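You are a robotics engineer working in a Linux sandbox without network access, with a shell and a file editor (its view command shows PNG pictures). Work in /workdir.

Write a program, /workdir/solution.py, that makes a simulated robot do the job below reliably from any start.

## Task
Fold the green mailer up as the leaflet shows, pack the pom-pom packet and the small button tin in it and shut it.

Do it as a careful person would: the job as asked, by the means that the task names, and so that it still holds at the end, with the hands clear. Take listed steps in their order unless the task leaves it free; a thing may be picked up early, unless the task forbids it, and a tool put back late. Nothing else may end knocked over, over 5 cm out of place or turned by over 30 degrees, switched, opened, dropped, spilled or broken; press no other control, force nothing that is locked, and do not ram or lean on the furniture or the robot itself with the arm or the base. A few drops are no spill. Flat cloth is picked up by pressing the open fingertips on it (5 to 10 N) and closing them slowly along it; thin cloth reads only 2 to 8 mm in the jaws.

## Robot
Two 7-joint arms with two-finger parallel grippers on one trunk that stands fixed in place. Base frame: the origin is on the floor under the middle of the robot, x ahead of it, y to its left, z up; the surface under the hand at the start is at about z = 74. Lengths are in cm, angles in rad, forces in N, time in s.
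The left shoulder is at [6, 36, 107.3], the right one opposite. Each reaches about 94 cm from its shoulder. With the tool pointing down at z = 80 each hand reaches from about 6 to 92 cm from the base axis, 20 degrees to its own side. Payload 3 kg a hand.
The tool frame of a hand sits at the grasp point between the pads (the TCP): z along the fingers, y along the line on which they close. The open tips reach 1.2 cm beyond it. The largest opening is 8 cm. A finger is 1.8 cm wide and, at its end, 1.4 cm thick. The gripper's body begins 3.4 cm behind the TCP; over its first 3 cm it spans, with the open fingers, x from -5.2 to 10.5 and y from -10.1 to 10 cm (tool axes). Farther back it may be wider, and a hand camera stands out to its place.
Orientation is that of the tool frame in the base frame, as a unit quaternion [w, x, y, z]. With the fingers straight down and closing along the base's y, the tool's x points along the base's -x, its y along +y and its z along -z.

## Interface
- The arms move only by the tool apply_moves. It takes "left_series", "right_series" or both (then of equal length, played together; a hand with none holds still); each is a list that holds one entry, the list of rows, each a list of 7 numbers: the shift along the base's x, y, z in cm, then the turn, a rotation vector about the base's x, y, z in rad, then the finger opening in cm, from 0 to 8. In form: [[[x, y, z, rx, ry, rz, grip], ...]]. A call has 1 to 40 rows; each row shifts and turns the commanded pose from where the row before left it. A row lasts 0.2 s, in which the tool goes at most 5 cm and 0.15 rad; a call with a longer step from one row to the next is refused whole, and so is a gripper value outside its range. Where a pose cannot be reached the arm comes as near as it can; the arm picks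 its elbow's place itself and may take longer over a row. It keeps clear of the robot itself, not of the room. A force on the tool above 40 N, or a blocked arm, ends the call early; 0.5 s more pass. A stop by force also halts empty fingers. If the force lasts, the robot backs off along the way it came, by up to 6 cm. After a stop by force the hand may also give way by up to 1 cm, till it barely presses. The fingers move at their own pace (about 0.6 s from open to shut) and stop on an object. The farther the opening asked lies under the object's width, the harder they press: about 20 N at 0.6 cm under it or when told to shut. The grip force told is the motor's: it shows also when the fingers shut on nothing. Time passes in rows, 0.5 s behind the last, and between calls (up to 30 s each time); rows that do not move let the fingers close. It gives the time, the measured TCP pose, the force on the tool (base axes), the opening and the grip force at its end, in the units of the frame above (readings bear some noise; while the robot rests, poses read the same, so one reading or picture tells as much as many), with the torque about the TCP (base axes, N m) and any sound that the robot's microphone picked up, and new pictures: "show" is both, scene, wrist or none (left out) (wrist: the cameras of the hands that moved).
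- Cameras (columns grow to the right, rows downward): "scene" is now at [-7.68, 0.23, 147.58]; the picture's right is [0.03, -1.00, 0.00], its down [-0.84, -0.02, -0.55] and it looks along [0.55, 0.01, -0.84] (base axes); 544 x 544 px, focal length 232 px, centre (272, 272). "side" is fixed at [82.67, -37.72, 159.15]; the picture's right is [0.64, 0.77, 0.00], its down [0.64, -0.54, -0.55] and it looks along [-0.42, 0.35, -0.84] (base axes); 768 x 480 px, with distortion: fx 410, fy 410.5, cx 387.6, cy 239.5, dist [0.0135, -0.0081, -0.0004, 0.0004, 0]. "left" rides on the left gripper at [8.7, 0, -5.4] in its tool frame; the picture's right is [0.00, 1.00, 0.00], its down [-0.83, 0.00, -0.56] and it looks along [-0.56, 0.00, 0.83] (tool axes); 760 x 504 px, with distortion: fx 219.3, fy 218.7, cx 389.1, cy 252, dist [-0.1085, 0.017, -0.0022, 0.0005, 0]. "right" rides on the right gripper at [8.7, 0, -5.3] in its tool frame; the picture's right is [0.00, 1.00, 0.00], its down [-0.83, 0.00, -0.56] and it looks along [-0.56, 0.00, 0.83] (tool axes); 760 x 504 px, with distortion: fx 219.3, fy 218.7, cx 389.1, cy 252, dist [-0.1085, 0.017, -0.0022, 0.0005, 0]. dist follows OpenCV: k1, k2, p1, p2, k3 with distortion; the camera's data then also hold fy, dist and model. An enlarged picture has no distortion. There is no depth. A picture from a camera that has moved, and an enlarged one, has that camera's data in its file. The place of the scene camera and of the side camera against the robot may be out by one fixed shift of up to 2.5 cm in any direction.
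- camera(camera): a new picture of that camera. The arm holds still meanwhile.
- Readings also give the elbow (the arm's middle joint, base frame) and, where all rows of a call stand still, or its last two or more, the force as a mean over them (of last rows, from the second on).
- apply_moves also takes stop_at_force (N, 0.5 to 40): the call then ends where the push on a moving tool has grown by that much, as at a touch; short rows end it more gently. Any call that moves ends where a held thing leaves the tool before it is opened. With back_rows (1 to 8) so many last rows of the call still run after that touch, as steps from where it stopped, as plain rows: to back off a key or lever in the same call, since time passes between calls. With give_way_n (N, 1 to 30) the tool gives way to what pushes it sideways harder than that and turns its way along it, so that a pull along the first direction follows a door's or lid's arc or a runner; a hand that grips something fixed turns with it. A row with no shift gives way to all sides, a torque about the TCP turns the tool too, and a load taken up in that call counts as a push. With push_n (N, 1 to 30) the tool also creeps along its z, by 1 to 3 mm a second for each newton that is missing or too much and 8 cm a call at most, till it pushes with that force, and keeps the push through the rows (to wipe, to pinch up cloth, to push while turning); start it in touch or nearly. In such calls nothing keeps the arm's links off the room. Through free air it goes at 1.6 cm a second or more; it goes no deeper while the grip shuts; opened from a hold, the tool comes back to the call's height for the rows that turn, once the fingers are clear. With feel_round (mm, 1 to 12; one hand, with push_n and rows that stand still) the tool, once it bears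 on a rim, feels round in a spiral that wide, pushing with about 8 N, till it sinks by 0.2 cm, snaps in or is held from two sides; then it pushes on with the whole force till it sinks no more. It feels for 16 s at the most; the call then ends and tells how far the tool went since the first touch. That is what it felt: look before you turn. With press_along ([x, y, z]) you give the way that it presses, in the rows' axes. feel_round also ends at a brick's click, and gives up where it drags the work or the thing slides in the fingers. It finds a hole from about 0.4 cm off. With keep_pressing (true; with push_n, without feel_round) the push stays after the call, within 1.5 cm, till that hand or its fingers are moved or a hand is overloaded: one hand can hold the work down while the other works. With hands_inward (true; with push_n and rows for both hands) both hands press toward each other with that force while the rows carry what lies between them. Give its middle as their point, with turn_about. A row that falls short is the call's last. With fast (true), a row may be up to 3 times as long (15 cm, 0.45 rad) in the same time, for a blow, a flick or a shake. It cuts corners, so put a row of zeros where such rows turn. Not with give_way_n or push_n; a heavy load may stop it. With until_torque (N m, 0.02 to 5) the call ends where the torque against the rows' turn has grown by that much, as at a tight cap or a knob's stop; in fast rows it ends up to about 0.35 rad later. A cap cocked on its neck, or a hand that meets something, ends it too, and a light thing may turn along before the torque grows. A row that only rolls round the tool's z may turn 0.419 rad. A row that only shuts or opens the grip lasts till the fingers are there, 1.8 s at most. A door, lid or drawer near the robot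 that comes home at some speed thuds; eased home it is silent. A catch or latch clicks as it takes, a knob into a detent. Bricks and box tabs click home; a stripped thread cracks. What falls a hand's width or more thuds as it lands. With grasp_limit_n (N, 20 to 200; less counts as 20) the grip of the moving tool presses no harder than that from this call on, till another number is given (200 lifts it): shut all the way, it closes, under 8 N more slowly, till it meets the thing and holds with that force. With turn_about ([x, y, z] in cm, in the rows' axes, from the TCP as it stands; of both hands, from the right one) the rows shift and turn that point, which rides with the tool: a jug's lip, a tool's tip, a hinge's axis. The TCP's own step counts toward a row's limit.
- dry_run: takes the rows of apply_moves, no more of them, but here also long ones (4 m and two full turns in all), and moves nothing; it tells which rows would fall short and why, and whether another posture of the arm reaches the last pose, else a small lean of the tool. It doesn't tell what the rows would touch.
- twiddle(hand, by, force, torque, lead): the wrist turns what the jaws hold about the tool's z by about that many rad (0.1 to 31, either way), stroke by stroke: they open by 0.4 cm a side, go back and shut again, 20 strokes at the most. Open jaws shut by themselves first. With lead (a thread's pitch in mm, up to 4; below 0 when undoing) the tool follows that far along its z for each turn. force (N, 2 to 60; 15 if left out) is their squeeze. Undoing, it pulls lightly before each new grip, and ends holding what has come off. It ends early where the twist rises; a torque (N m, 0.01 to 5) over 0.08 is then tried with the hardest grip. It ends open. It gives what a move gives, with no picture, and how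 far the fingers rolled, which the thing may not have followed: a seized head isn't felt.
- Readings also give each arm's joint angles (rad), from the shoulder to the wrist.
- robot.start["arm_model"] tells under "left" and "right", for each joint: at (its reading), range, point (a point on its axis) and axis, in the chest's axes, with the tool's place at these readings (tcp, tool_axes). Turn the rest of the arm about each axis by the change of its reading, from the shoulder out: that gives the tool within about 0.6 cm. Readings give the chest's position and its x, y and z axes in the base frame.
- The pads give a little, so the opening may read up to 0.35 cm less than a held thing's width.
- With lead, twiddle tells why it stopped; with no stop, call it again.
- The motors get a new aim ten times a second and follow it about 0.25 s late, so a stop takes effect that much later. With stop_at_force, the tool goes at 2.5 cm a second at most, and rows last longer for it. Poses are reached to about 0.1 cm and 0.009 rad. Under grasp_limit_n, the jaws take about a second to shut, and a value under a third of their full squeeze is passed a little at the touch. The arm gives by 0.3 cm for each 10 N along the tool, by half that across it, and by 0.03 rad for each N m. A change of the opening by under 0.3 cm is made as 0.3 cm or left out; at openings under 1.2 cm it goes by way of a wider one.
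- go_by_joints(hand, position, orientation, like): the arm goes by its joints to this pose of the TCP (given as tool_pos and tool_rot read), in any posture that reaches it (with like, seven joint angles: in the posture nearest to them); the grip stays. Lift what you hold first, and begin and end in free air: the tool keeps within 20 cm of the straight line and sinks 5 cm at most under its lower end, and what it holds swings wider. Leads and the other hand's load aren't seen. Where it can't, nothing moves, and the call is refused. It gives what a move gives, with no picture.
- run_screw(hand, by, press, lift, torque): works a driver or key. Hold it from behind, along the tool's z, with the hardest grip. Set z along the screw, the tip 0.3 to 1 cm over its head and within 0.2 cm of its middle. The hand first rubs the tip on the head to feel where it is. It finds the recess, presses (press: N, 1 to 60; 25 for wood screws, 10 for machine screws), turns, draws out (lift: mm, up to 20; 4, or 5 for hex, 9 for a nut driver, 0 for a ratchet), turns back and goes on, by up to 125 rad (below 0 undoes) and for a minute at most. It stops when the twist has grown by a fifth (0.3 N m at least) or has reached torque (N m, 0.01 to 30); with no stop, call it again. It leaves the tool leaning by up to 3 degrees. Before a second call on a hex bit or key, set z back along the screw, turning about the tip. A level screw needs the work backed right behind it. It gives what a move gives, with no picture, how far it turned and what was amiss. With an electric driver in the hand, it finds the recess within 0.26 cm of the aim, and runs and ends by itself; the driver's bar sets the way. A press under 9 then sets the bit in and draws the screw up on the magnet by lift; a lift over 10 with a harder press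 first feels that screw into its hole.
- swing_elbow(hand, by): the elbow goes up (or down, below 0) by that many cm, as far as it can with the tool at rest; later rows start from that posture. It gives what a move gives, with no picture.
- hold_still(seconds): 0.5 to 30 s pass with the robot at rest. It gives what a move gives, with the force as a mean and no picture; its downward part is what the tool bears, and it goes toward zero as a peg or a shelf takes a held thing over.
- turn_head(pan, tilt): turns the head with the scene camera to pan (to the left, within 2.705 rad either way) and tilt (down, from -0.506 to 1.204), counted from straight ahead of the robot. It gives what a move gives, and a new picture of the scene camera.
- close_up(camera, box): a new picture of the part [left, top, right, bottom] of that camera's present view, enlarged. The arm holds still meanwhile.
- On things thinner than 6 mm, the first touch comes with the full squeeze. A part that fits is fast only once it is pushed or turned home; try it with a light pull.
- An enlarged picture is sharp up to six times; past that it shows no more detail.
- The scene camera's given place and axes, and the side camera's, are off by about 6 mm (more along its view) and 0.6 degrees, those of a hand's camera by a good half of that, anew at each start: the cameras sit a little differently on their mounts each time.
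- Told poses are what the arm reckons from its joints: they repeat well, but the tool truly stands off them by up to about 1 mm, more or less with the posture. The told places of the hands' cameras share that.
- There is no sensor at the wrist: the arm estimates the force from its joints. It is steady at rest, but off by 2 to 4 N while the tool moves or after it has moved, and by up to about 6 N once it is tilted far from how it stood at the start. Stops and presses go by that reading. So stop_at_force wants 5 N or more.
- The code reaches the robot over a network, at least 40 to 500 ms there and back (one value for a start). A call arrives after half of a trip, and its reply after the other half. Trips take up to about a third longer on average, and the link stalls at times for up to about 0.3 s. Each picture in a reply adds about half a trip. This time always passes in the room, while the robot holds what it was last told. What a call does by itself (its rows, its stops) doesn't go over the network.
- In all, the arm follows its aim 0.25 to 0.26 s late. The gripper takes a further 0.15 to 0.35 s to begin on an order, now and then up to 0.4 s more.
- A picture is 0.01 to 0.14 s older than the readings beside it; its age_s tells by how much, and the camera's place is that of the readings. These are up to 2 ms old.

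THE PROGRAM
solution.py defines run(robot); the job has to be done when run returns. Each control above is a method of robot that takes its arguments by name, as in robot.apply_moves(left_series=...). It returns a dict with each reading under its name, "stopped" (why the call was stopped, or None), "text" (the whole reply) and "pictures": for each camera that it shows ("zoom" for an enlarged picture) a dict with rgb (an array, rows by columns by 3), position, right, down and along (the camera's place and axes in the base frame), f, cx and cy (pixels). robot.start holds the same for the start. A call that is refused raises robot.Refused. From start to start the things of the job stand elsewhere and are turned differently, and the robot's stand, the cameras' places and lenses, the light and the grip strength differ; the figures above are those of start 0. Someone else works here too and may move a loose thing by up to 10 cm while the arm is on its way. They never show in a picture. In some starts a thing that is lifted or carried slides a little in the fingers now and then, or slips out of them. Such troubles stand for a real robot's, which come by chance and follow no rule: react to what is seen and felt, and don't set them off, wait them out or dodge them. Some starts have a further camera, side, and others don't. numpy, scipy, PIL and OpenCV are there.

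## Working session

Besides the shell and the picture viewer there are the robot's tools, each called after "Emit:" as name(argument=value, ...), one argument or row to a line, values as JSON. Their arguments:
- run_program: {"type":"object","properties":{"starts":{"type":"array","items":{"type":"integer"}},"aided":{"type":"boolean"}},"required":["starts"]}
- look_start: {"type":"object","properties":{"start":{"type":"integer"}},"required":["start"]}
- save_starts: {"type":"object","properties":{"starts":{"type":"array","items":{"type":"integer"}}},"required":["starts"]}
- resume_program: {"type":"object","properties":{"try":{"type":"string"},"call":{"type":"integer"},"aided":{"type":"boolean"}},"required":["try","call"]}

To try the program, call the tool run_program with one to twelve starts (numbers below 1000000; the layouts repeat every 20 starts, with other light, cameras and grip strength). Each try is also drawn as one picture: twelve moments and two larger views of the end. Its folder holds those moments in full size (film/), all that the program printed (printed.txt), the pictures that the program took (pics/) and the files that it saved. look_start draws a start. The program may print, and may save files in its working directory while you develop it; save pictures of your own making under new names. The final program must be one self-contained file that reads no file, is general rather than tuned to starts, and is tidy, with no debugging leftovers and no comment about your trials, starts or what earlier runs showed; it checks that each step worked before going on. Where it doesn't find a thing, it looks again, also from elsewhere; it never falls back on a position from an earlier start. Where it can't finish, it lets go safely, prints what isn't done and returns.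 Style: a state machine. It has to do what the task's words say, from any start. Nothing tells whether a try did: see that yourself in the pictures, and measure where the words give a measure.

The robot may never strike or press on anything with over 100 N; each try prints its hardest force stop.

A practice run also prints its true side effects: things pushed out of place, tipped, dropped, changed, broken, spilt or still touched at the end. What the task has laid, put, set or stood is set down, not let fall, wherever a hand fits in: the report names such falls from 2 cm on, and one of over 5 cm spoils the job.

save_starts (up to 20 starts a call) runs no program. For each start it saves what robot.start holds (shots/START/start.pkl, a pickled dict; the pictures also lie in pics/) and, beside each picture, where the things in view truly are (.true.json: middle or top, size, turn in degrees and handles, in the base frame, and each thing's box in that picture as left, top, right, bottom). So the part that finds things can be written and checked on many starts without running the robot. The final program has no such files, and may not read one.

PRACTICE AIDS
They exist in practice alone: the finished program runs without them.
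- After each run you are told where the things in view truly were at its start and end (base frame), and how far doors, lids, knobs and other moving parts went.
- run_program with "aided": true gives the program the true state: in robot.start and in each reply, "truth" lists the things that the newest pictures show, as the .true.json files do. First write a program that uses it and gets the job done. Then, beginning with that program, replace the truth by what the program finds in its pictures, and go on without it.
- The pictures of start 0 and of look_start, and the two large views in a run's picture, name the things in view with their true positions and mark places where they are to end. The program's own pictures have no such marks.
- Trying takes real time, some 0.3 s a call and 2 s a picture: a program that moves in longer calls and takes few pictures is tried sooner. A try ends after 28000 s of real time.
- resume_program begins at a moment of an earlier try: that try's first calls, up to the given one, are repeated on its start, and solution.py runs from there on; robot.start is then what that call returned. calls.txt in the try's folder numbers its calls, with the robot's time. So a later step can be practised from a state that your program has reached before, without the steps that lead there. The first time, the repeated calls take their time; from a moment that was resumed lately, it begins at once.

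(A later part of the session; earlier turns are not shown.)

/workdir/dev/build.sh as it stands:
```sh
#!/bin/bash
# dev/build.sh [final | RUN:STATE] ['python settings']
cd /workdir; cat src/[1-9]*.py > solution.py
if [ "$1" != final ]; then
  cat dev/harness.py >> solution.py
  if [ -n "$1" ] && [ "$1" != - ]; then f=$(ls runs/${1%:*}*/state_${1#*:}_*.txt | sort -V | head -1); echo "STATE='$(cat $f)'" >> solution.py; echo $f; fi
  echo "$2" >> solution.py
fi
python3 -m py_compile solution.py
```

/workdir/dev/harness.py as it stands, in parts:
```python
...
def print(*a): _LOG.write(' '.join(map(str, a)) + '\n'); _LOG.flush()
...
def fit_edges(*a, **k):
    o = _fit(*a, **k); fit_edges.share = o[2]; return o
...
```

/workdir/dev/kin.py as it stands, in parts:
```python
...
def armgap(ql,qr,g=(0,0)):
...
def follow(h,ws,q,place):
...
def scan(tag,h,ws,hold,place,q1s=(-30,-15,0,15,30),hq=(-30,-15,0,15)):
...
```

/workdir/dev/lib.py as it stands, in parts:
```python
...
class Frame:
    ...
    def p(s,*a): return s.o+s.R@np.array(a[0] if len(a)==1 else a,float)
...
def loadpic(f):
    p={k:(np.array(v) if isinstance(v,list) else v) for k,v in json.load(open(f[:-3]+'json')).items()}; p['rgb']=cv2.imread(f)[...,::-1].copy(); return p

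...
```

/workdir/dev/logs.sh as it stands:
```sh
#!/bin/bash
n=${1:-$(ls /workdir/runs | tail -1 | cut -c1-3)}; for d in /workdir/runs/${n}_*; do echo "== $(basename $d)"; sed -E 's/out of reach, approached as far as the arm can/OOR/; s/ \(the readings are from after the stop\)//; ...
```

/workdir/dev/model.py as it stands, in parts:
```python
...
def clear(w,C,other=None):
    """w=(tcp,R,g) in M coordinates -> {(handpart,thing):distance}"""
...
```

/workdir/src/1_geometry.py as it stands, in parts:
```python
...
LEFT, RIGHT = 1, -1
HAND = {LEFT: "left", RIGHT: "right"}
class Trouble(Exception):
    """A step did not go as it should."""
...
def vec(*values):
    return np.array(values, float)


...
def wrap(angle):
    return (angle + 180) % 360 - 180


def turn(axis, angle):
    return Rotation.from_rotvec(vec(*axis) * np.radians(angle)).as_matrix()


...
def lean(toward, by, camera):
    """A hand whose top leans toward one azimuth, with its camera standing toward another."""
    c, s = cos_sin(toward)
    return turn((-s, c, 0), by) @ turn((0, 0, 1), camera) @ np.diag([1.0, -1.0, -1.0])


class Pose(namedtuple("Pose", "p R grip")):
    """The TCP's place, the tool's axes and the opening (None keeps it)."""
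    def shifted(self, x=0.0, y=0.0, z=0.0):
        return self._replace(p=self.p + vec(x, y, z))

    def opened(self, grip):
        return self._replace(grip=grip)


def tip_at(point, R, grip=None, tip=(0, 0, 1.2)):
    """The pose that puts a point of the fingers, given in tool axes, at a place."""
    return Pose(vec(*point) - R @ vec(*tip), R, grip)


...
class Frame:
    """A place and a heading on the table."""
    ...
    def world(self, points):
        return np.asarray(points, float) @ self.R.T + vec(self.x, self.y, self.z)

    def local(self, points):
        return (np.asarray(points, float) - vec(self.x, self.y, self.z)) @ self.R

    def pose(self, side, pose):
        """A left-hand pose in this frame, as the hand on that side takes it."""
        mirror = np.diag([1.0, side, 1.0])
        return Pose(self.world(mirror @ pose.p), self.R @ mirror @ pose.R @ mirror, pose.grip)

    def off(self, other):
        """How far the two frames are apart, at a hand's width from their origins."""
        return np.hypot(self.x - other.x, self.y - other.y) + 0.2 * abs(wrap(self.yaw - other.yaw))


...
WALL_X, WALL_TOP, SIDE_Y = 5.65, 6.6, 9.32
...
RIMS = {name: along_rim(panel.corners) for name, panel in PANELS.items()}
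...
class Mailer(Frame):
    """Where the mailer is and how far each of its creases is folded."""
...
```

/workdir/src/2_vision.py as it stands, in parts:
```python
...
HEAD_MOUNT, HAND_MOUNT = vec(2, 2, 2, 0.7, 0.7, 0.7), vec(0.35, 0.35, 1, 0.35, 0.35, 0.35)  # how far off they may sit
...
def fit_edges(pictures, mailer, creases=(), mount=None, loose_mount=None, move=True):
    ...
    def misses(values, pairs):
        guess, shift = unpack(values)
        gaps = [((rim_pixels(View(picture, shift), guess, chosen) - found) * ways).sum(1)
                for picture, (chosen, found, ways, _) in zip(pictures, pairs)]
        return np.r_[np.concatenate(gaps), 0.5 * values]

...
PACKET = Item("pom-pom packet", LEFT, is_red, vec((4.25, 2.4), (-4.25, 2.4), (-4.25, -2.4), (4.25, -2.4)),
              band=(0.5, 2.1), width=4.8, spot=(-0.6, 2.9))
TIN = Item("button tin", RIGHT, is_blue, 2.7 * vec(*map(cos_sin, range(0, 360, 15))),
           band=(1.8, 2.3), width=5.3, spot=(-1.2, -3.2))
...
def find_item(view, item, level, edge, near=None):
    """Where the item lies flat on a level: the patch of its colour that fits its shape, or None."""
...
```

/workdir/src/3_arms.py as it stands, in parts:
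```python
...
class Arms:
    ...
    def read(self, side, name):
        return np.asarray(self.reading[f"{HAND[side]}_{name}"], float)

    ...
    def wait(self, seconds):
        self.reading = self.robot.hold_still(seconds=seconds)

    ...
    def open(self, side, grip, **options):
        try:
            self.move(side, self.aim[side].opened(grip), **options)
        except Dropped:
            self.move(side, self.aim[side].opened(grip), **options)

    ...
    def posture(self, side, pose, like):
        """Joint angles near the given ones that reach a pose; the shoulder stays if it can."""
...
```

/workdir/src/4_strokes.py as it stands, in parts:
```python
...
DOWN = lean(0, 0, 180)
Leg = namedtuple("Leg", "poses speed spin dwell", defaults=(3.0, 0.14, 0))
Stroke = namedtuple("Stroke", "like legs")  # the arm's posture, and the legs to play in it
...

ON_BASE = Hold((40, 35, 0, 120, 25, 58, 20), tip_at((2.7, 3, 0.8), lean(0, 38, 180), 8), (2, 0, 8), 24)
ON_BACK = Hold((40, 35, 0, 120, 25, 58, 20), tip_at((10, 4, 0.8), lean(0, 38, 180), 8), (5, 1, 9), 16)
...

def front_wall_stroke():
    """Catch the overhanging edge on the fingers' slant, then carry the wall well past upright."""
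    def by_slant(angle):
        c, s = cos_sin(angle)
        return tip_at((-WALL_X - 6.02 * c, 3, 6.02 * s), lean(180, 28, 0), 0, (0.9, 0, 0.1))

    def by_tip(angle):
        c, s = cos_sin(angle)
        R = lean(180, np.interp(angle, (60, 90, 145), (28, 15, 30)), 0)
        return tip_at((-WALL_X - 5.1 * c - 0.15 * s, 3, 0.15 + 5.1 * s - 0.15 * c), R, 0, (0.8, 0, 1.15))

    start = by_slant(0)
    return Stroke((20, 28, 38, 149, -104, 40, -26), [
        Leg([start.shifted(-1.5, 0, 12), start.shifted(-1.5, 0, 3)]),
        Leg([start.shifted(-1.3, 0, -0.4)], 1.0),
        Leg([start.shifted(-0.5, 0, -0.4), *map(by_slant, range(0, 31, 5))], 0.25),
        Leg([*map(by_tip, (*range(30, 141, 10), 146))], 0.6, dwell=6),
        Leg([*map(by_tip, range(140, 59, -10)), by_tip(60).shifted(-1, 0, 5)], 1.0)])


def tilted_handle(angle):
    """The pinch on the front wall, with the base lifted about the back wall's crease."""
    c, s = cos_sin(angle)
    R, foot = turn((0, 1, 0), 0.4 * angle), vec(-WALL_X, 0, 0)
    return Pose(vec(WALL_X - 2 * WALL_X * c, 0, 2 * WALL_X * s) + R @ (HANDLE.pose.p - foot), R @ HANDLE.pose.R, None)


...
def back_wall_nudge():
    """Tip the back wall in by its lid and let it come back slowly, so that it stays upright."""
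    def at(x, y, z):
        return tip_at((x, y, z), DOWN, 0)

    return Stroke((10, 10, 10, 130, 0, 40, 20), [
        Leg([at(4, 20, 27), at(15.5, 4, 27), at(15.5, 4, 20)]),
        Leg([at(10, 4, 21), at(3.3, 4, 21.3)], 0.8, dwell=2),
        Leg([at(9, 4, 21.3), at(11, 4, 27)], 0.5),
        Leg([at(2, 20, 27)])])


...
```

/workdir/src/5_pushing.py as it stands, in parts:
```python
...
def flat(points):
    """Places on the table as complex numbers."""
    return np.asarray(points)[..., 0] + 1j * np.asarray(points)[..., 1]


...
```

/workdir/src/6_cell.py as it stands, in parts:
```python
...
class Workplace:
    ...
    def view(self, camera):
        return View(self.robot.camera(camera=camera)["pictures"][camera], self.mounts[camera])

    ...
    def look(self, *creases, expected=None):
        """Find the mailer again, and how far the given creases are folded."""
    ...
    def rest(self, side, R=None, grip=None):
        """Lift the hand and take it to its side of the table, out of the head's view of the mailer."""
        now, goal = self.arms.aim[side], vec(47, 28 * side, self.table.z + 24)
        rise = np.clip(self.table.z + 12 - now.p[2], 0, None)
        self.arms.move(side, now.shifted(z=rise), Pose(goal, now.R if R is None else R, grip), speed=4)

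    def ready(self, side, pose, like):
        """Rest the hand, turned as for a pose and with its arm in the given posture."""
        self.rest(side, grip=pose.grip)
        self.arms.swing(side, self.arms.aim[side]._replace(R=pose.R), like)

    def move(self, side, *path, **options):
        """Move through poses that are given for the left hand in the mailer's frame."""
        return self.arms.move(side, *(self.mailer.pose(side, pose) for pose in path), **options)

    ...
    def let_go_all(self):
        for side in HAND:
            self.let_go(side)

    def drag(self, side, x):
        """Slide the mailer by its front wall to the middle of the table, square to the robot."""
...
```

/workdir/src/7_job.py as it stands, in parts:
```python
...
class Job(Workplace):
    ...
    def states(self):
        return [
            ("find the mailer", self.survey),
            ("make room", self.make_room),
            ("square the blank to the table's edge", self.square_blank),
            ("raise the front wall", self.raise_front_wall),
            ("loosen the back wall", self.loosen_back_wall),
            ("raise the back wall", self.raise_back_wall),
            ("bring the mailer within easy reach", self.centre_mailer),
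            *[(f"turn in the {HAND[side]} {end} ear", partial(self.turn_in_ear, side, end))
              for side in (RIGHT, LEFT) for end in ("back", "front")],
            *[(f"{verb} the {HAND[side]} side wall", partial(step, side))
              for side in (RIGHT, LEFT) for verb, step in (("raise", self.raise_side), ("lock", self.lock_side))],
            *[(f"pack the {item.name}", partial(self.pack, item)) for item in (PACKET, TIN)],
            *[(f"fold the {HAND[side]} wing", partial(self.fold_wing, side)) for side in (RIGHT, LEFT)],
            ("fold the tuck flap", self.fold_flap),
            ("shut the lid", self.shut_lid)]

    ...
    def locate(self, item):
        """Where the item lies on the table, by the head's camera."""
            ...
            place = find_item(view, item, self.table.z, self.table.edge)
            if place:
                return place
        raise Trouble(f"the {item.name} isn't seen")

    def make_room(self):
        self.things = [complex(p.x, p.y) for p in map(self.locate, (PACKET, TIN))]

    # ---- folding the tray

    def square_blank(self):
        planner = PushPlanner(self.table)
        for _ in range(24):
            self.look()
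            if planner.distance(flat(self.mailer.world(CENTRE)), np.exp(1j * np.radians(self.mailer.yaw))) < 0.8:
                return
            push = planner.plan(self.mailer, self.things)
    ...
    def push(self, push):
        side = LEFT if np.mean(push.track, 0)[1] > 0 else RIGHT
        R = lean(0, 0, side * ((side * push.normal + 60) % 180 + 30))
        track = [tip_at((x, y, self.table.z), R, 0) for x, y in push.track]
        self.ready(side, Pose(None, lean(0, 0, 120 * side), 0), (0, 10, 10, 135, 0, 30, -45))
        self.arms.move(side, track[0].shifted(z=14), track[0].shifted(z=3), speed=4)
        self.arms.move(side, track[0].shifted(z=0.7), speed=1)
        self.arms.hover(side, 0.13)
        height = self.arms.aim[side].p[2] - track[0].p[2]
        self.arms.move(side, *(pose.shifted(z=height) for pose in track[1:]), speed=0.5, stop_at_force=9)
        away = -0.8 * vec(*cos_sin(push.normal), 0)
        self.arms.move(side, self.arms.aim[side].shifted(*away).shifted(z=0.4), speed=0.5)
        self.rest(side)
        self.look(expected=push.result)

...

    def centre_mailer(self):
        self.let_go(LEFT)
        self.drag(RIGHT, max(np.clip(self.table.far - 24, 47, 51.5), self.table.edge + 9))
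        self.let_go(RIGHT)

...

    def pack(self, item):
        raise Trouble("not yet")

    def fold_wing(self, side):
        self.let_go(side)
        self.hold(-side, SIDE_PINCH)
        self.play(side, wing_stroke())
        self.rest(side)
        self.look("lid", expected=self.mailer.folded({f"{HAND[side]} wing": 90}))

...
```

```bash
cd /workdir; python3 - <<'E'
def sub(f,a,b):
    s=open(f).read(); assert a in s,(f,a); open(f,'w').write(s.replace(a,b))
sub('src/4_strokes.py','tip_at((2.7, 3, 0.8)','tip_at((3.2, 3, 0.8)')
s=open('src/7_job.py').read()
a=s.index('    def make_room(self)'); b=s.index('    # ---- folding the tray')
s=s[:a]+'''    # ---- moving the things to pack

    def pick(self, item):
        """Grasp the item and lift it a little. Gives the frame in which it was grasped."""
        side, camera = item.side, HAND[item.side]
        place = self.locate(item)
        self.ready(side, Pose(None, DOWN, item.width + 2.6), UPRIGHT)
        for height, slant in ((13, 0), (5, GRASP_SLANT), (5, GRASP_SLANT)):
            aimed_at = place = replace(place, yaw=(place.yaw + 95) % 180 - 95 if item is PACKET else 0)
            above = place.pose(LEFT, item_grasp(0, 0, height, slant=slant))
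            self.arms.move(side, above._replace(p=vec(*above.p[:2], max(above.p[2], self.table.z + 13))), above, speed=4)
            place = find_item(self.view(camera), item, place.z, self.table.edge, near=place)
            if place is None:
                raise Trouble(f"the {item.name} isn't under the hand")
            place = replace(place, yaw=aimed_at.yaw + (wrap(2 * (place.yaw - aimed_at.yaw)) / 2 if item is PACKET else 0))
            if slant and place.off(aimed_at) < 1.2:
                break
        self.arms.move(side, place.pose(LEFT, item_grasp(0, 0, 3.2)))
        if self.arms.move(side, place.pose(LEFT, item_grasp(0, 0, GRASP_HEIGHT)), speed=0.4, stop_at_force=8):
            raise Trouble(f"a finger came down on the {item.name}")
        self.arms.open(side, 0, grasp_limit_n=20)
        self.arms.move(side, self.arms.aim[side].shifted(z=0.8), speed=0.5)
        if abs(self.arms.read(side, "opening") - item.width) > 0.5:
            raise Trouble(f"the {item.name} isn't in the fingers")
        return place

    def set_down(self, item, pose):
        """Lower the item toward a pose till something bears it or the hand, and let go."""
        self.arms.move(item.side, pose, speed=0.2, stop_at_force=6)
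        self.arms.move(item.side, self.arms.pose(item.side).shifted(z=0.1).opened(item.width + 0.8))
        self.arms.wait(0.5)
        self.arms.move(item.side, self.arms.aim[item.side].shifted(-1, 0, 9), grasp_limit_n=200)
        self.rest(item.side)

    def make_room(self):
        """Move the things to pack out of the way of the blank and of the hands."""
        def in_the_way(x, y):
            return abs(y) < 32.5 or abs(y) < 38 and abs(x - self.work_x() + 4) < 8.5

        self.things = []
        for item in (PACKET, TIN):
            place, y = self.locate(item), 33.5 * item.side
            card = flat(self.mailer.world(np.vstack([points for points, _ in RIMS.values()])))
            free = [x for x in np.arange(self.table.edge + 7, min(self.table.far - 8, 70))
                    if not in_the_way(x, y) and abs(card - complex(x, y)).min() > 7]
            if in_the_way(place.x, place.y) and free:
                spot = Frame(min(free, key=lambda x: abs(x - place.x)), y, self.table.z, 55 if item is PACKET else 0)
                self.pick(item)
                self.arms.move(item.side, spot.pose(LEFT, item_grasp(0, 0, GRASP_HEIGHT + 0.8)), speed=1.5, spin=0.1)
                self.set_down(item, spot.pose(LEFT, item_grasp(0, 0, GRASP_HEIGHT)))
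                place = self.locate(item)
            self.things.append(complex(place.x, place.y))

    def pack(self, item):
        side = item.side
        self.let_go_all()
        self.look()
        self.pick(item)
        x, y = item.spot
        self.arms.move(side, self.arms.aim[side].shifted(z=9))
        self.arms.move(side, *(self.mailer.pose(LEFT, item_grasp(*point)) for point in ((-4, 14 * side, 11), (x - 1, y, 10))))
        held = find_item(self.view(HAND[side]), item, self.table.z + 10 - GRASP_HEIGHT, self.table.edge)
        if held is None:
            raise Trouble(f"the {item.name} isn't seen in the fingers")
        x -= np.clip(self.mailer.local((held.x, held.y, 0))[0] - (x - 1), -1.5, 1.5)
        print("   held", self.mailer.local((held.x, held.y, 0))[:2], held.yaw)
        self.arms.move(side, *(self.mailer.pose(LEFT, item_grasp(x, y, z)) for z in (9, 3.4)), speed=1)
        self.set_down(item, self.mailer.pose(LEFT, item_grasp(x, y, 1.5)))

'''+s[b:]
a=s.index('    def pack(self, item):\n        raise'); b=s.index('    def fold_wing')
s=s[:a]+'    # ---- shutting the lid\n\n'+s[b:]
s=s.replace('''self.drag(RIGHT, max(np.clip(self.table.far - 24, 47, 51.5), self.table.edge + 9))''','self.drag(RIGHT, self.work_x())')
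s=s.replace('''    def centre_mailer(self):''','''    def work_x(self):
        """Where the base has to be for the arms to get at all its sides."""
        return max(np.clip(self.table.far - 24, 47, 51.5), self.table.edge + 9)

    def centre_mailer(self):''')
s=s.replace('''            ("raise the front wall"''','''            ("make room for the hands", self.make_room),
            ("raise the front wall"''').replace('("make room", self','("make room for the blank", self')
s=s.replace("Pose(None, lean(0, 0, 120 * side), 0), (0, 10, 10, 135, 0, 30, -45))","Pose(None, lean(0, 0, 120 * side), 0), UPRIGHT)")
open('src/7_job.py','w').write(s)
sub('src/4_strokes.py','def front_wall_stroke','''def item_grasp(x, y, z, slant=GRASP_SLANT):
    """The fingertips at a place, the hand leaning clear of the upright lid."""
    return tip_at((x, y, z), lean(180, slant, 180), tip=(0, 0, 1))


def front_wall_stroke''')
sub('src/4_strokes.py','Leg = namedtuple','UPRIGHT = (0, 10, 10, 135, 0, 30, -20)  # the arm\'s posture for a hand that points down\nGRASP_SLANT, GRASP_HEIGHT = 12, 1.1\nLeg = namedtuple')
sub('src/4_strokes.py','(10, 10, 10, 130, 0, 40, 20)','UPRIGHT')
E
dev/build.sh - 'LOOKS=True'
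```

```text
(no output)
```

Emit:
run_program(
  starts=[24],
  aided=true,
)

```text
start 24: the program ran to its end; ended at 320 s after 180 calls; force stops 0; side effects: kit mailer front is still touched; kit mailer back is still touched; kit mailer left back ear is still touched; picture: runs/052_start24/film.png
truly, at the start (base frame, cm): green mailer middle [62.1, 2.3, 74.1], turned 54.0 degrees; pom-pom packet middle [64.1, 29.1, 74.9], turned -32.0 degrees; green mailer inside top [61.8, 2.5, 74.3], turned 54.0 degrees; small button tin middle [64.0, -24.6, 74.9], turned -9.0 degrees; green mailer right lid wing middle [54.1, 21.0, 74.1], turned to 0.0 degrees (shut 90.0, open 0.0); green mailer right back ear middle [61.8, 16.6, 74.1], turned to 0.0 degrees (shut 90.0, open 0.0); end board middle [65.5, 50.3, 79.1], turned -90.0 degrees; green mailer left front ear middle [62.4, -12.1, 74.1], turned to -0.0 degrees (shut 90.0, open 0.0); green mailer tuck flap middle [41.3, 17.3, 74.1], turned to -0.0 degrees (shut 90.0, open 0.0); green mailer lid middle [48.0, 12.5, 74.1], turned to -0.0 degrees (shut 90.0, open 0.0); green mailer left wall top middle [52.7, -10.7, 74.1], turned to 0.0 degrees (shut 90.0, open 0.0); green mailer left inner wall middle [50.7, -13.5, 74.1], turned to 0.0 degrees (shut 90.0, open 0.0); green mailer left outer wall middle [54.8, -7.9, 74.1], turned to -0.0 degrees (shut 90.0, open 0.0); green mailer back wall middle [55.0, 7.4, 74.1], turned to -0.0 degrees (shut 90.0, open 0.0); green mailer right inner wall middle [73.5, 18.0, 74.1], turned to 0.0 degrees (shut 90.0, open 0.0); green mailer right wall top middle [71.5, 15.2, 74.1], turned to 0.0 degrees (shut 90.0, open 0.0)
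truly, at the end (base frame, cm): green mailer middle [51.1, -0.4, 78.7], turned -89.0 degrees; pom-pom packet middle [65.1, 33.8, 74.9], turned 55.0 degrees; green mailer inside top [51.5, -0.4, 78.5], turned -89.0 degrees; small button tin middle [63.1, -33.5, 74.9], turned -9.0 degrees; green mailer back wall middle [58.1, -0.3, 74.4], turned to 43.6 degrees (shut 90.0, open 0.0); green mailer right front ear middle [48.3, -11.9, 85.8], turned to -4.5 degrees (shut 90.0, open 0.0); green mailer front wall middle [48.5, -0.4, 85.8], turned to 63.9 degrees (shut 90.0, open 0.0); green mailer left back ear middle [57.9, 11.2, 74.4], turned to -0.2 degrees (shut 90.0, open 0.0); green mailer lid middle [66.7, -0.2, 74.1], turned to 3.9 degrees (shut 90.0, open 0.0); green mailer left lid wing middle [66.7, 10.3, 74.2], turned to 0.6 degrees (shut 90.0, open 0.0); green mailer right outer wall middle [51.3, -12.9, 78.7], turned to 0.0 degrees (shut 90.0, open 0.0); green mailer left outer wall middle [51.0, 12.1, 78.7], turned to 0.0 degrees (shut 90.0, open 0.0); green mailer right wall top middle [51.3, -16.4, 78.7], turned to -0.0 degrees (shut 90.0, open 0.0); green mailer left wall top middle [51.0, 15.6, 78.7], turned to -0.0 degrees (shut 90.0, open 0.0); green mailer tuck flap middle [75.0, -0.1, 74.2], turned to -0.0 degrees (shut 90.0, open 0.0); green mailer right back ear middle [58.1, -11.8, 74.4], turned to 0.0 degrees (shut 90.0, open 0.0)
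truly, parts that move: green mailer right lid wing turns from 90 (shut) to 0 (open) degrees: 0 at the start, 0 to 0 on the way, 0 at the end; green mailer right back ear turns from 90 (shut) to 0 (open) degrees: 0 at the start, 0 to 0 on the way, 0 at the end; green mailer left front ear turns from 90 (shut) to 0 (open) degrees: -0 at the start, -16.6 to -0 on the way, -4.5 at the end; green mailer tuck flap turns from 90 (shut) to 0 (open) degrees: -0 at the start, -0 to -0 on the way, -0 at the end; green mailer lid turns from 90 (shut) to 0 (open) degrees: -0 at the start, -0 to 3.9 on the way, 3.9 at the end; green mailer left wall top turns from 90 (shut) to 0 (open) degrees: 0 at the start, 0 to 0 on the way, -0 at the end; green mailer left inner wall turns from 90 (shut) to 0 (open) degrees: 0 at the start, 0 to 0 on the way, -0 at the end; green mailer left outer wall turns from 90 (shut) to 0 (open) degrees: -0 at the start, -0.1 to 0.7 on the way, 0 at the end
```

```bash
cd /workdir; dev/logs.sh
```

```text
== 052_start24
0 [0] find the mailer t=21 F3 m24r4 (62.1,2.3,142.9) err(-0.0,0.0,-1.1)  Table(z=74.0, edge=42.89, far=91.39)
1 [11] make room for the blank t=70 F4 m15r4 (62.1,2.3,142.9) err(-0.0,0.0,-1.1)  
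    #50 look (62.1,2.3,142.9) err(-0.0,0.0,-1.1) q0.99
    #63 look (55.9,8.5,120.6) err(0.2,0.1,-1.4) q0.99
    #64 look (55.9,8.6,120.6) err(0.2,0.2,-1.4) q0.99
    #78 look (55.0,2.8,96.4) err(0.0,0.2,-1.6) q0.99
    #79 look (55.0,2.8,96.4) err(0.0,0.2,-1.6) q0.99
    #91 look (50.5,-3.2,62.2) err(-0.2,0.3,-0.8) q0.99
    #92 look (50.5,-3.2,62.2) err(-0.2,0.3,-0.8) q0.98
    #104 look (48.5,-4.3,51.6) err(-0.2,0.4,-1.4) q0.99
    #105 look (48.5,-4.3,51.6) err(-0.2,0.4,-1.4) q0.99
    #116 look (54.3,-5.4,20.5) err(-0.3,0.2,-1.5) q0.99
    #117 look (54.3,-5.4,20.5) err(-0.3,0.2,-1.5) q0.99
    #131 look (52.0,2.8,2.1) err(-0.1,0.3,-0.9) q1.00
    #132 look (52.0,2.8,2.1) err(-0.1,0.3,-0.9) q0.99
2 [49] square the blank to the ta t=228 F3 m15r4 (52.0,2.8,2.1) err(-0.1,0.3,-0.9)  
3 [132] make room for the hands t=228 F0 m999 (52.0,2.8,2.1) err(-0.1,0.3,-0.9)  
    #138 look (52.0,2.8,2.1) err(-0.1,0.3,-0.9) q0.89
    #159 look (52.1,2.8,2.4) err(0.0,0.3,-1.6) q1.00
4 [134] raise the front wall t=286 F25 m8r4 (52.1,2.8,2.4) err(0.0,0.3,-1.6) front=83 Lfe=-4 Rfe=-4 
    #163 look (52.1,2.8,2.4) err(0.0,0.3,-1.6) q0.78
    #168 look (49.2,-0.1,-0.7) err(-0.1,0.3,-1.7) q0.71
    #172 look (49.2,-0.1,-0.7) err(-0.1,0.3,-1.7) q0.71
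  #180 NOTE right hand OOR: row 22 (row 22: the arm would meet the other arm; short by 0.4 cm and 0.01 rad)
  !! Trouble the right hand can't reach loosen_back_wall:1208 move:971 move:513 move_both:509
5 [159] loosen the back wall t=320 F16 m8r4 (49.2,-0.1,-0.7) err(-1.9,0.3,-1.7) tilt47 lid=4 back=44 front=64 Rfe=-4 
```

```bash
cd /workdir; cat > /tmp/t.py <<'E'
import pickle,glob,time,sys,json
src=''.join(open(f).read() for f in sorted(glob.glob('/workdir/src/[1-5]*.py')))
import lib
for w in (0.5,3,10):
  exec(src.replace('0.5 * values]',f'{w} * values]')); np.set_printoptions(precision=2,suppress=True,linewidth=150)
  for run,T in (('051_start15',(48,-5,19)),('052_start24',(62.1,2.3,144))):
    P=[lib.loadpic(f) for f in sorted(glob.glob(f'runs/{run}/pics/00[1-9]_right.png'))[:3]]; M=Mailer(*T[:2],74,T[2])
    N,mt,q=fit_edges(P,M,loose_mount=HAND_MOUNT); print(w,run,vec(N.x,N.y,N.yaw)-T,mt,round(q,2),[p['age_s'] for p in P],*[round(fit_edges([p],N,mount=mt*(1,1,1,1,0,0))[0].yaw-T[2],2) for p in P])
  for f in sorted(glob.glob('/workdir/runs/050*/data.pkl')):
    D=pickle.load(open(f,'rb')); m=D['truth']['green mailer']; T=vec(*m['centre'][:2],m['yaw']+90)
    N,mt,q=fit_edges(D['wrist'],Mailer(*T[:2],74,T[2]),loose_mount=HAND_MOUNT); print(w,vec(N.x,N.y,N.yaw)-T,mt,round(q,2))
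E
dev/py /tmp/t.py; cat > /tmp/t2.py <<'E'
import glob,kin,numpy as np
exec(''.join(open(f).read() for f in sorted(glob.glob('/workdir/src/[1-5]*.py'))))
M=Frame(0,0,0,0)
for ln in (15,28):
  HANDLE=HANDLE._replace(pose=tip_at((-WALL_X, 6, 4.6), lean(90, ln, 90), 4))
  for x in (38,49):
    kin.scan(f'lean {ln} x {x}','right',[tuple(M.pose(-1,tilted_handle(a))) for a in range(0,66,13)],tuple(ON_BACK.pose),(x,0),q1s=(-30,-15,0,15),hq=(-15,0,20,40))
E
dev/py /tmp/t2.py
```

```text
lean 15 x 38
  holder [-15,65,52,99,-29,73,49] [0,52,34,101,-8,68,37] [20,46,12,100,11,68,24] [40,46,-10,99,27,72,14]
   [-30,36,56,151,-86,15,13] -> [-49,56,80,134,-35,56,-29] (20, 4, 0.0) gap [2.2, -0.5, -2.9, -3.7] ('disc', 'grip')
   [-15,27,43,153,-75,4,8] -> [-48,50,79,135,-28,53,-33] (18, 4, 0.0) gap [2.2, -0.5, -2.9, -3.7] ('disc', 'grip')
   [0,21,32,157,-47,-3,-14] -> [-47,45,77,135,-22,51,-38] (16, 4, 0.0) gap [2.2, -0.5, -2.9, -3.7] ('disc', 'grip')
   [15,17,39,155,59,-2,-97] -> [14,10,18,135,29,54,-76] (18, 4, 0.0) gap [2.2, -0.5, -2.9, -3.7] ('disc', 'grip')
lean 15 x 49
  holder [0,70,41,68,-21,87,37] [20,62,9,68,8,85,23] [40,64,-22,67,34,91,12]
   [-30,41,53,140,-65,19,-13] -> [-38,56,71,113,-29,64,-39] (34, 4, 0.0) gap [-0.3, -3.0, -3.9] ('disc', 'grip')
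   [-15,31,41,143,-39,9,-31] -> [-32,45,63,114,-16,60,-48] (30, 4, 0.0) gap [-0.3, -3.0, -3.9] ('disc', 'grip')
   [0,25,33,146,-1,6,-59] -> [-14,30,43,115,6,58,-63] (28, 4, 0.0) gap [-0.3, -3.0, -3.9] ('disc', 'grip')
   [15,22,24,144,29,7,-82] -> [10,24,17,114,21,61,-73] (29, 4, 0.0) gap [-0.3, -3.0, -3.9] ('disc', 'grip')
lean 28 x 38
  holder [-15,65,52,99,-29,73,49] [0,52,34,101,-8,68,37] [20,46,12,100,11,68,24] [40,46,-10,99,27,72,14]
   [0,22,48,147,117,4,-163] -> [-24,14,53,140,38,46,-84] (19, 4, 0.0) gap [5.5, 2.8, 0.3, -1.2] ('disc', 'grip')
   [15,17,35,149,112,10,-154] -> [0,9,29,139,44,50,-88] (20, 4, 0.0) gap [5.5, 2.8, 0.3, -1.2] ('disc', 'grip')
lean 28 x 49
  holder [0,70,41,68,-21,87,37] [20,62,9,68,8,85,23] [40,64,-22,67,34,91,12]
   [-30,43,47,143,-60,2,-23] -> [-46,62,74,120,-28,54,-41] (31, 4, 0.0) gap [3.0, 0.2, -1.4] ('disc', 'grip')
   [-15,32,52,145,49,0,-110] -> [-9,25,34,120,28,54,-80] (29, 4, 0.0) gap [3.0, 0.2, -1.4] ('disc', 'grip')
   [0,26,39,141,72,8,-127] -> [3,23,21,119,34,56,-84] (32, 4, 0.0) gap [3.0, 0.2, -1.4] ('disc', 'grip')
   [15,22,24,140,79,14,-131] -> [13,22,10,119,38,58,-86] (33, 4, 0.0) gap [3.0, 0.2, -1.4] ('disc', 'grip')
```

```bash
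cd /workdir; dev/py /tmp/t.py | cat; cat > /tmp/t2.py <<'E'
import glob,kin,numpy as np, model as mo
exec(''.join(open(f).read() for f in sorted(glob.glob('/workdir/src/[1-5]*.py'))))
M=Frame(0,0,0,0)
HANDLE=HANDLE._replace(pose=tip_at((-WALL_X, 6, 4.6), lean(90, 20, 90), 4))
W=[tuple(M.pose(-1,tilted_handle(a)).opened(0.3)) for a in (0,26,52,65)]
for x in (38,49):
  q=kin.posture('right',W[0],-15,(x,0)); Q,m=kin.follow('right',W,q,(x,0)); print(x,kin.deg(Q[0]),kin.deg(Q[-1]),m)
  for tw,by,cam in ((40,25,180),(50,22,180),(30,30,180),(50,22,160),(40,25,160),(60,20,150),(40,25,0),(30,30,20)):
    H=tuple(tip_at((9.5,5.5,0.6),lean(tw,by,cam),0)); o=[]
    for q1 in (-20,0,20):
        h=kin.posture('left',H,q1,(x,0))
        if h is not None: o.append((kin.deg(h),min(kin.armgap(h,q)[0] for q in Q[::-3])[0]))
    R=turn((0,1,0),65); C={k:(v-vec(5.65,0,0))@R.T+vec(5.65,0,0) for k,v in mo.card({'front':80}).items() if k in('base','Lo','Li','Lfe','front')}
    c=min((round(d,1),k) for k,d in mo.clear(H,C,W[-1]).items() if k[0][:3] not in('tip','fin'))
    print('  ',tw,by,cam,*o,c)
E
dev/py /tmp/t2.py | sed 's/np.float64//g'
```

```text
0.5 051_start15 [-0.19  0.07  0.2 ] [-0.31  0.19  0.47 -0.01 -0.47 -0.14] 0.99 [0.044, 0.021] 0.23 0.23
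0.5 052_start24 [-0.01  0.01 -0.69] [ 0.3   0.15 -0.82 -0.22 -0.76  1.1 ] 0.95 [0.046, 0.055] 0.59 0.61
0.5 [0.07 0.01 0.44] [-0.15  0.14 -0.7  -0.24  0.16  0.22] 0.99
0.5 [0.14 0.06 0.11] [ 0.01  0.07 -1.19 -0.17 -0.01 -0.03] 0.93
0.5 [-0.11 -0.2   0.66] [-0.08  0.12 -0.03 -0.08  0.13 -0.05] 0.98
3 051_start15 [-0.2   0.08  0.06] [-0.28  0.19  0.47 -0.01 -0.54 -0.01] 0.99 [0.044, 0.021] 0.23 0.23
3 052_start24 [ 0.05 -0.    0.54] [ 0.03  0.11 -0.83 -0.25 -0.16  0.02] 0.96 [0.046, 0.055] 0.59 0.62
3 [0.09 0.02 0.65] [-0.14  0.14 -0.7  -0.22  0.24  0.03] 0.99
3 [0.14 0.06 0.09] [ 0.01  0.07 -1.18 -0.17 -0.01 -0.01] 0.93
3 [-0.11 -0.19  0.54] [-0.05  0.13 -0.03 -0.07  0.04  0.02] 0.98
10 051_start15 [-0.2   0.08  0.05] [-0.28  0.19  0.48 -0.   -0.54 -0.  ] 0.99 [0.044, 0.021] 0.23 0.24
10 052_start24 [ 0.05 -0.    0.57] [ 0.    0.09 -0.83 -0.29 -0.11 -0.  ] 0.96 [0.046, 0.055] 0.59 0.62
10 [0.09 0.02 0.67] [-0.13  0.14 -0.7  -0.23  0.23  0.  ] 0.99
10 [0.14 0.06 0.09] [ 0.    0.06 -1.19 -0.18 -0.   -0.  ] 0.93
10 [-0.11 -0.19  0.54] [-0.03  0.16 -0.01 -0.01  0.    0.  ] 0.98
38 [-15,40,68,148,87,-22,-137] [-21,62,70,99,154,-33,-209] (0, 6, 19.7)
   40 25 180 ('[-20,48,46,125,-21,34,38]', 0.0) ('[0,38,29,125,10,32,17]', 0.0) ('[20,34,11,124,30,36,3]', -1.6) ((-0.1), ('cam', 'base'))
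   50 22 180 ('[-20,47,45,128,-25,27,41]', 0.1) ('[0,36,30,129,10,25,16]', -0.2) ('[20,32,12,127,33,29,0]', -2.3) ((-0.8), ('cam', 'base'))
   30 30 180 ('[-20,52,47,119,-18,43,36]', 0.4) ('[0,40,29,120,9,42,18]', -0.4) ('[20,36,10,119,28,46,5]', -2.4) ((0.0), ('cam', 'front'))
   50 22 160 ('[-20,47,45,128,-25,27,21]', 0.1) ('[0,36,30,129,10,25,-4]', -0.2) ('[20,32,12,127,33,29,-20]', -2.3) ((-0.9), ('cam', 'Lo'))
   40 25 160 ('[-20,48,46,125,-21,34,18]', 0.1) ('[0,38,29,125,10,32,-3]', 0.1) ('[20,34,11,124,30,36,-17]', -1.6) ((-0.1), ('cam', 'Lo'))
   60 20 150 ('[-20,46,45,130,-31,22,16]', -2.4) ('[0,36,30,132,9,18,-13]', -2.4) ('[20,32,14,130,36,23,-32]', -2.9) ((-1.3), ('body2', 'front'))
   40 25 0 ('[-20,48,46,125,-21,34,-142]', 0.0) ('[0,38,29,125,10,32,-163]', 0.0) ('[20,34,11,124,30,36,-177]', -1.6) ((0.8), ('grip', 'Lfe'))
   30 30 20 ('[-20,52,47,119,-18,43,-124]', 2.7) ('[0,40,29,120,9,42,-142]', -0.4) ('[20,36,10,119,28,46,-155]', -2.4) ((0.0), ('cam', 'table'))
49 [-15,31,41,146,-24,3,-45] [-33,43,62,117,-9,55,-53] (27, 4, 0.0)
   40 25 180 ('[-20,62,49,101,-29,49,38]', 5.0) ('[0,48,27,103,3,45,19]', 5.0) ('[20,44,5,102,25,48,5]', 2.9) ((-0.1), ('cam', 'base'))
   50 22 180 ('[-20,59,48,106,-30,42,39]', 4.4) ('[0,46,27,107,3,37,18]', 4.4) ('[20,42,6,106,27,41,3]', 3.2) ((-0.8), ('cam', 'base'))
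   30 30 180 ('[-20,67,52,94,-29,60,38]', 5.8) ('[0,52,27,95,2,56,20]', 5.3) ('[20,48,4,95,24,59,7]', 3.3) ((0.0), ('cam', 'front'))
   50 22 160 ('[-20,59,48,106,-30,42,19]', 4.6) ('[0,46,27,107,3,37,-2]', 4.6) ('[20,42,6,106,27,41,-17]', 3.2) ((-0.9), ('cam', 'Lo'))
   40 25 160 ('[-20,62,49,101,-29,49,18]', 4.7) ('[0,48,27,103,3,45,-1]', 4.7) ('[20,44,5,102,25,48,-15]', 2.9) ((-0.1), ('cam', 'Lo'))
   60 20 150 ('[-20,57,46,109,-33,36,11]', 4.2) ('[0,45,27,111,2,31,-12]', 4.2) ('[20,41,7,110,28,35,-28]', 3.6) ((-1.3), ('body2', 'front'))
   40 25 0 ('[-20,62,49,101,-29,49,-142]', 5.0) ('[0,48,27,103,3,45,-161]', 5.0) ('[20,44,5,102,25,48,-175]', 2.9) ((0.8), ('grip', 'Lfe'))
   30 30 20 ('[-20,67,52,94,-29,60,-122]', 8.6) ('[0,52,27,95,2,56,-140]', 5.2) ('[20,48,4,95,24,59,-153]', 3.3) ((0.0), ('cam', 'table'))
```

```bash
cd /workdir; cat > /tmp/t2.py <<'E'
import glob,kin,numpy as np, model as mo
exec(''.join(open(f).read() for f in sorted(glob.glob('/workdir/src/[1-5]*.py'))))
M=Frame(0,0,0,0)
HANDLE=HANDLE._replace(pose=tip_at((-WALL_X, 7, 4.6), lean(90, 15, 90), 4))
for x in (38,49):
  W=[tuple(M.pose(-1,tilted_handle(a)).opened(0.3)) for a in (0,26,52,65)]
  q=kin.posture('right',W[0],-15,(x,0)); Q,m=kin.follow('right',W,q,(x,0)); print(x,kin.deg(Q[0]),kin.deg(Q[-1]),m)
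  for tw,by,cam in ((0,38,180),(15,38,180),(25,36,180),(30,38,200),(40,38,210),(45,40,225)):
    H=tuple(tip_at((10,7,0.8),lean(tw,by,cam),0)); o=[]
    for q1 in (-15,0,20):
        h=kin.posture('left',H,q1,(x,0))
        if h is not None: o.append((kin.deg(h),min(kin.armgap(h,q)[0] for q in Q[::-3])[0]))
    R=turn((0,1,0),65); C={k:(v-vec(5.65,0,0))@R.T+vec(5.65,0,0) for k,v in mo.card({'front':80}).items() if k in('base','Lo','Li','Lfe','front')}
    c=min((round(d,1),k) for k,d in mo.clear(H,C,W[-1]).items() if k[0][:3] not in('tip','fin'))
    print('  ',tw,by,cam,*o,c)
print('pinch near robot')
for x,y,yaw in ((30,-4,8),(30,4,-8),(30,-4,-8),(52,4,8)):
    w=tuple(Frame(0,0,0,yaw).pose(-1,HANDLE.pose)); r=(vec(47-x,-28-y,24),w[1],0)
    for like in ((-15,10,40,140,0,30,-70),(10,10,20,140,10,30,-70)):
        a=kin.ARM['right']; q=kin.posture('right',r,like[0],(x,y)); Q,m=kin.follow('right',[r,(w[0]+vec(0,0,10),w[1],0),w],q,(x,y)); print(x,y,yaw,kin.deg(Q[0]),kin.deg(Q[-1]),m)
E
dev/py /tmp/t2.py | sed 's/np.float64//g'
```

```text
38 [-15,25,41,154,-74,3,6] [-50,48,79,136,-26,53,-36] (17, 4, 0.0)
   0 38 180 ('[-15,59,48,103,-24,70,44]', 5.1) ('[0,49,31,104,-6,67,33]', 2.7) ('[20,43,9,104,12,67,21]', 0.4) ((0.6), ('cam', 'front'))
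   15 38 180 ('[-15,53,43,109,-12,60,33]', 6.9) ('[0,45,28,110,5,59,22]', 4.6) ('[20,41,7,109,22,62,10]', 2.6) ((0.5), ('cam', 'front'))
   25 36 180 ('[-15,49,41,115,-6,51,27]', 7.9) ('[0,42,26,115,12,52,15]', 5.6) ('[20,38,6,114,28,56,4]', 3.7) ((0.3), ('cam', 'front'))
   30 38 200 ('[-15,48,40,116,0,49,41]', 8.4) ('[0,42,26,116,17,51,30]', 6.3) ('[20,38,5,114,33,56,19]', 4.6) ((0.4), ('cam', 'front'))
   40 38 210 ('[-15,46,39,120,8,42,43]', 9.2) ('[0,40,25,120,25,45,31]', 7.1) ('[20,37,5,118,41,52,21]', 5.7) ((0.3), ('cam', 'front'))
   45 40 225 ('[-15,45,38,122,14,40,51]', 8.8) ('[0,39,24,121,31,45,40]', 7.9) ('[20,36,4,119,46,52,31]', 6.7) ((0.4), ('body', 'Lo'))
49 [-15,29,41,145,-35,8,-35] [-32,43,62,115,-14,60,-50] (29, 4, 0.0)
   0 38 180 ('[-15,83,65,71,-45,94,47]', 5.6) ('[0,65,35,73,-15,84,33]', 2.8) ('[20,59,5,73,10,83,20]', 0.2) ((0.6), ('cam', 'front'))
   15 38 180 ('[-15,72,51,80,-26,79,37]', 7.6) ('[0,60,29,81,-3,75,24]', 5.1) ('[20,55,2,80,20,77,11]', 2.8) ((0.5), ('cam', 'front'))
   25 36 180 ('[-15,65,46,88,-17,68,30]', 8.2) ('[0,55,26,88,4,66,18]', 6.2) ('[20,52,1,87,26,70,6]', 4.0) ((0.3), ('cam', 'front'))
   30 38 200 ('[-15,64,44,89,-12,65,46]', 9.4) ('[0,55,25,89,9,65,34]', 7.0) ('[20,51,0,88,30,70,22]', 5.0) ((0.4), ('cam', 'front'))
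   40 38 210 ('[-15,59,41,95,-4,57,49]', 9.6) ('[0,52,23,95,16,58,37]', 8.1) ('[20,49,0,94,36,64,26]', 6.3) ((0.3), ('cam', 'front'))
   45 40 225 ('[-15,58,39,97,2,54,59]', 8.8) ('[0,51,22,97,21,57,47]', 8.8) ('[20,49,-1,95,41,64,36]', 7.3) ((0.4), ('body', 'Lo'))
pinch near robot
30 -4 8 [-15,-15,22,149,27,49,-111] [16,11,44,161,101,2,-140] (0, 4, 0.0)
30 -4 8 [10,-14,-3,149,20,47,-105] [46,7,14,162,100,7,-137] (0, 4, 1.4)
30 4 -8 [-15,-17,23,151,31,45,-97] [22,19,45,163,40,-14,-57] (7, 4, 0.0)
30 4 -8 [10,-16,-3,152,21,42,-90] [50,17,23,148,112,-4,-123] (5, 4, 0.0)
30 -4 -8 [-15,-17,23,151,31,45,-97] [36,12,28,155,134,-1,-154] (0, 4, 0.7)
30 -4 -8 [10,-16,-3,152,21,42,-90] [44,11,21,156,129,1,-147] (0, 4, 2.8)
52 4 8 [-15,-15,22,149,27,49,-111] [6,28,28,136,6,13,-73] (25, 4, 0.0)
52 4 8 [10,-14,-3,149,20,47,-105] [24,25,14,135,29,16,-90] (24, 4, 0.0)
```

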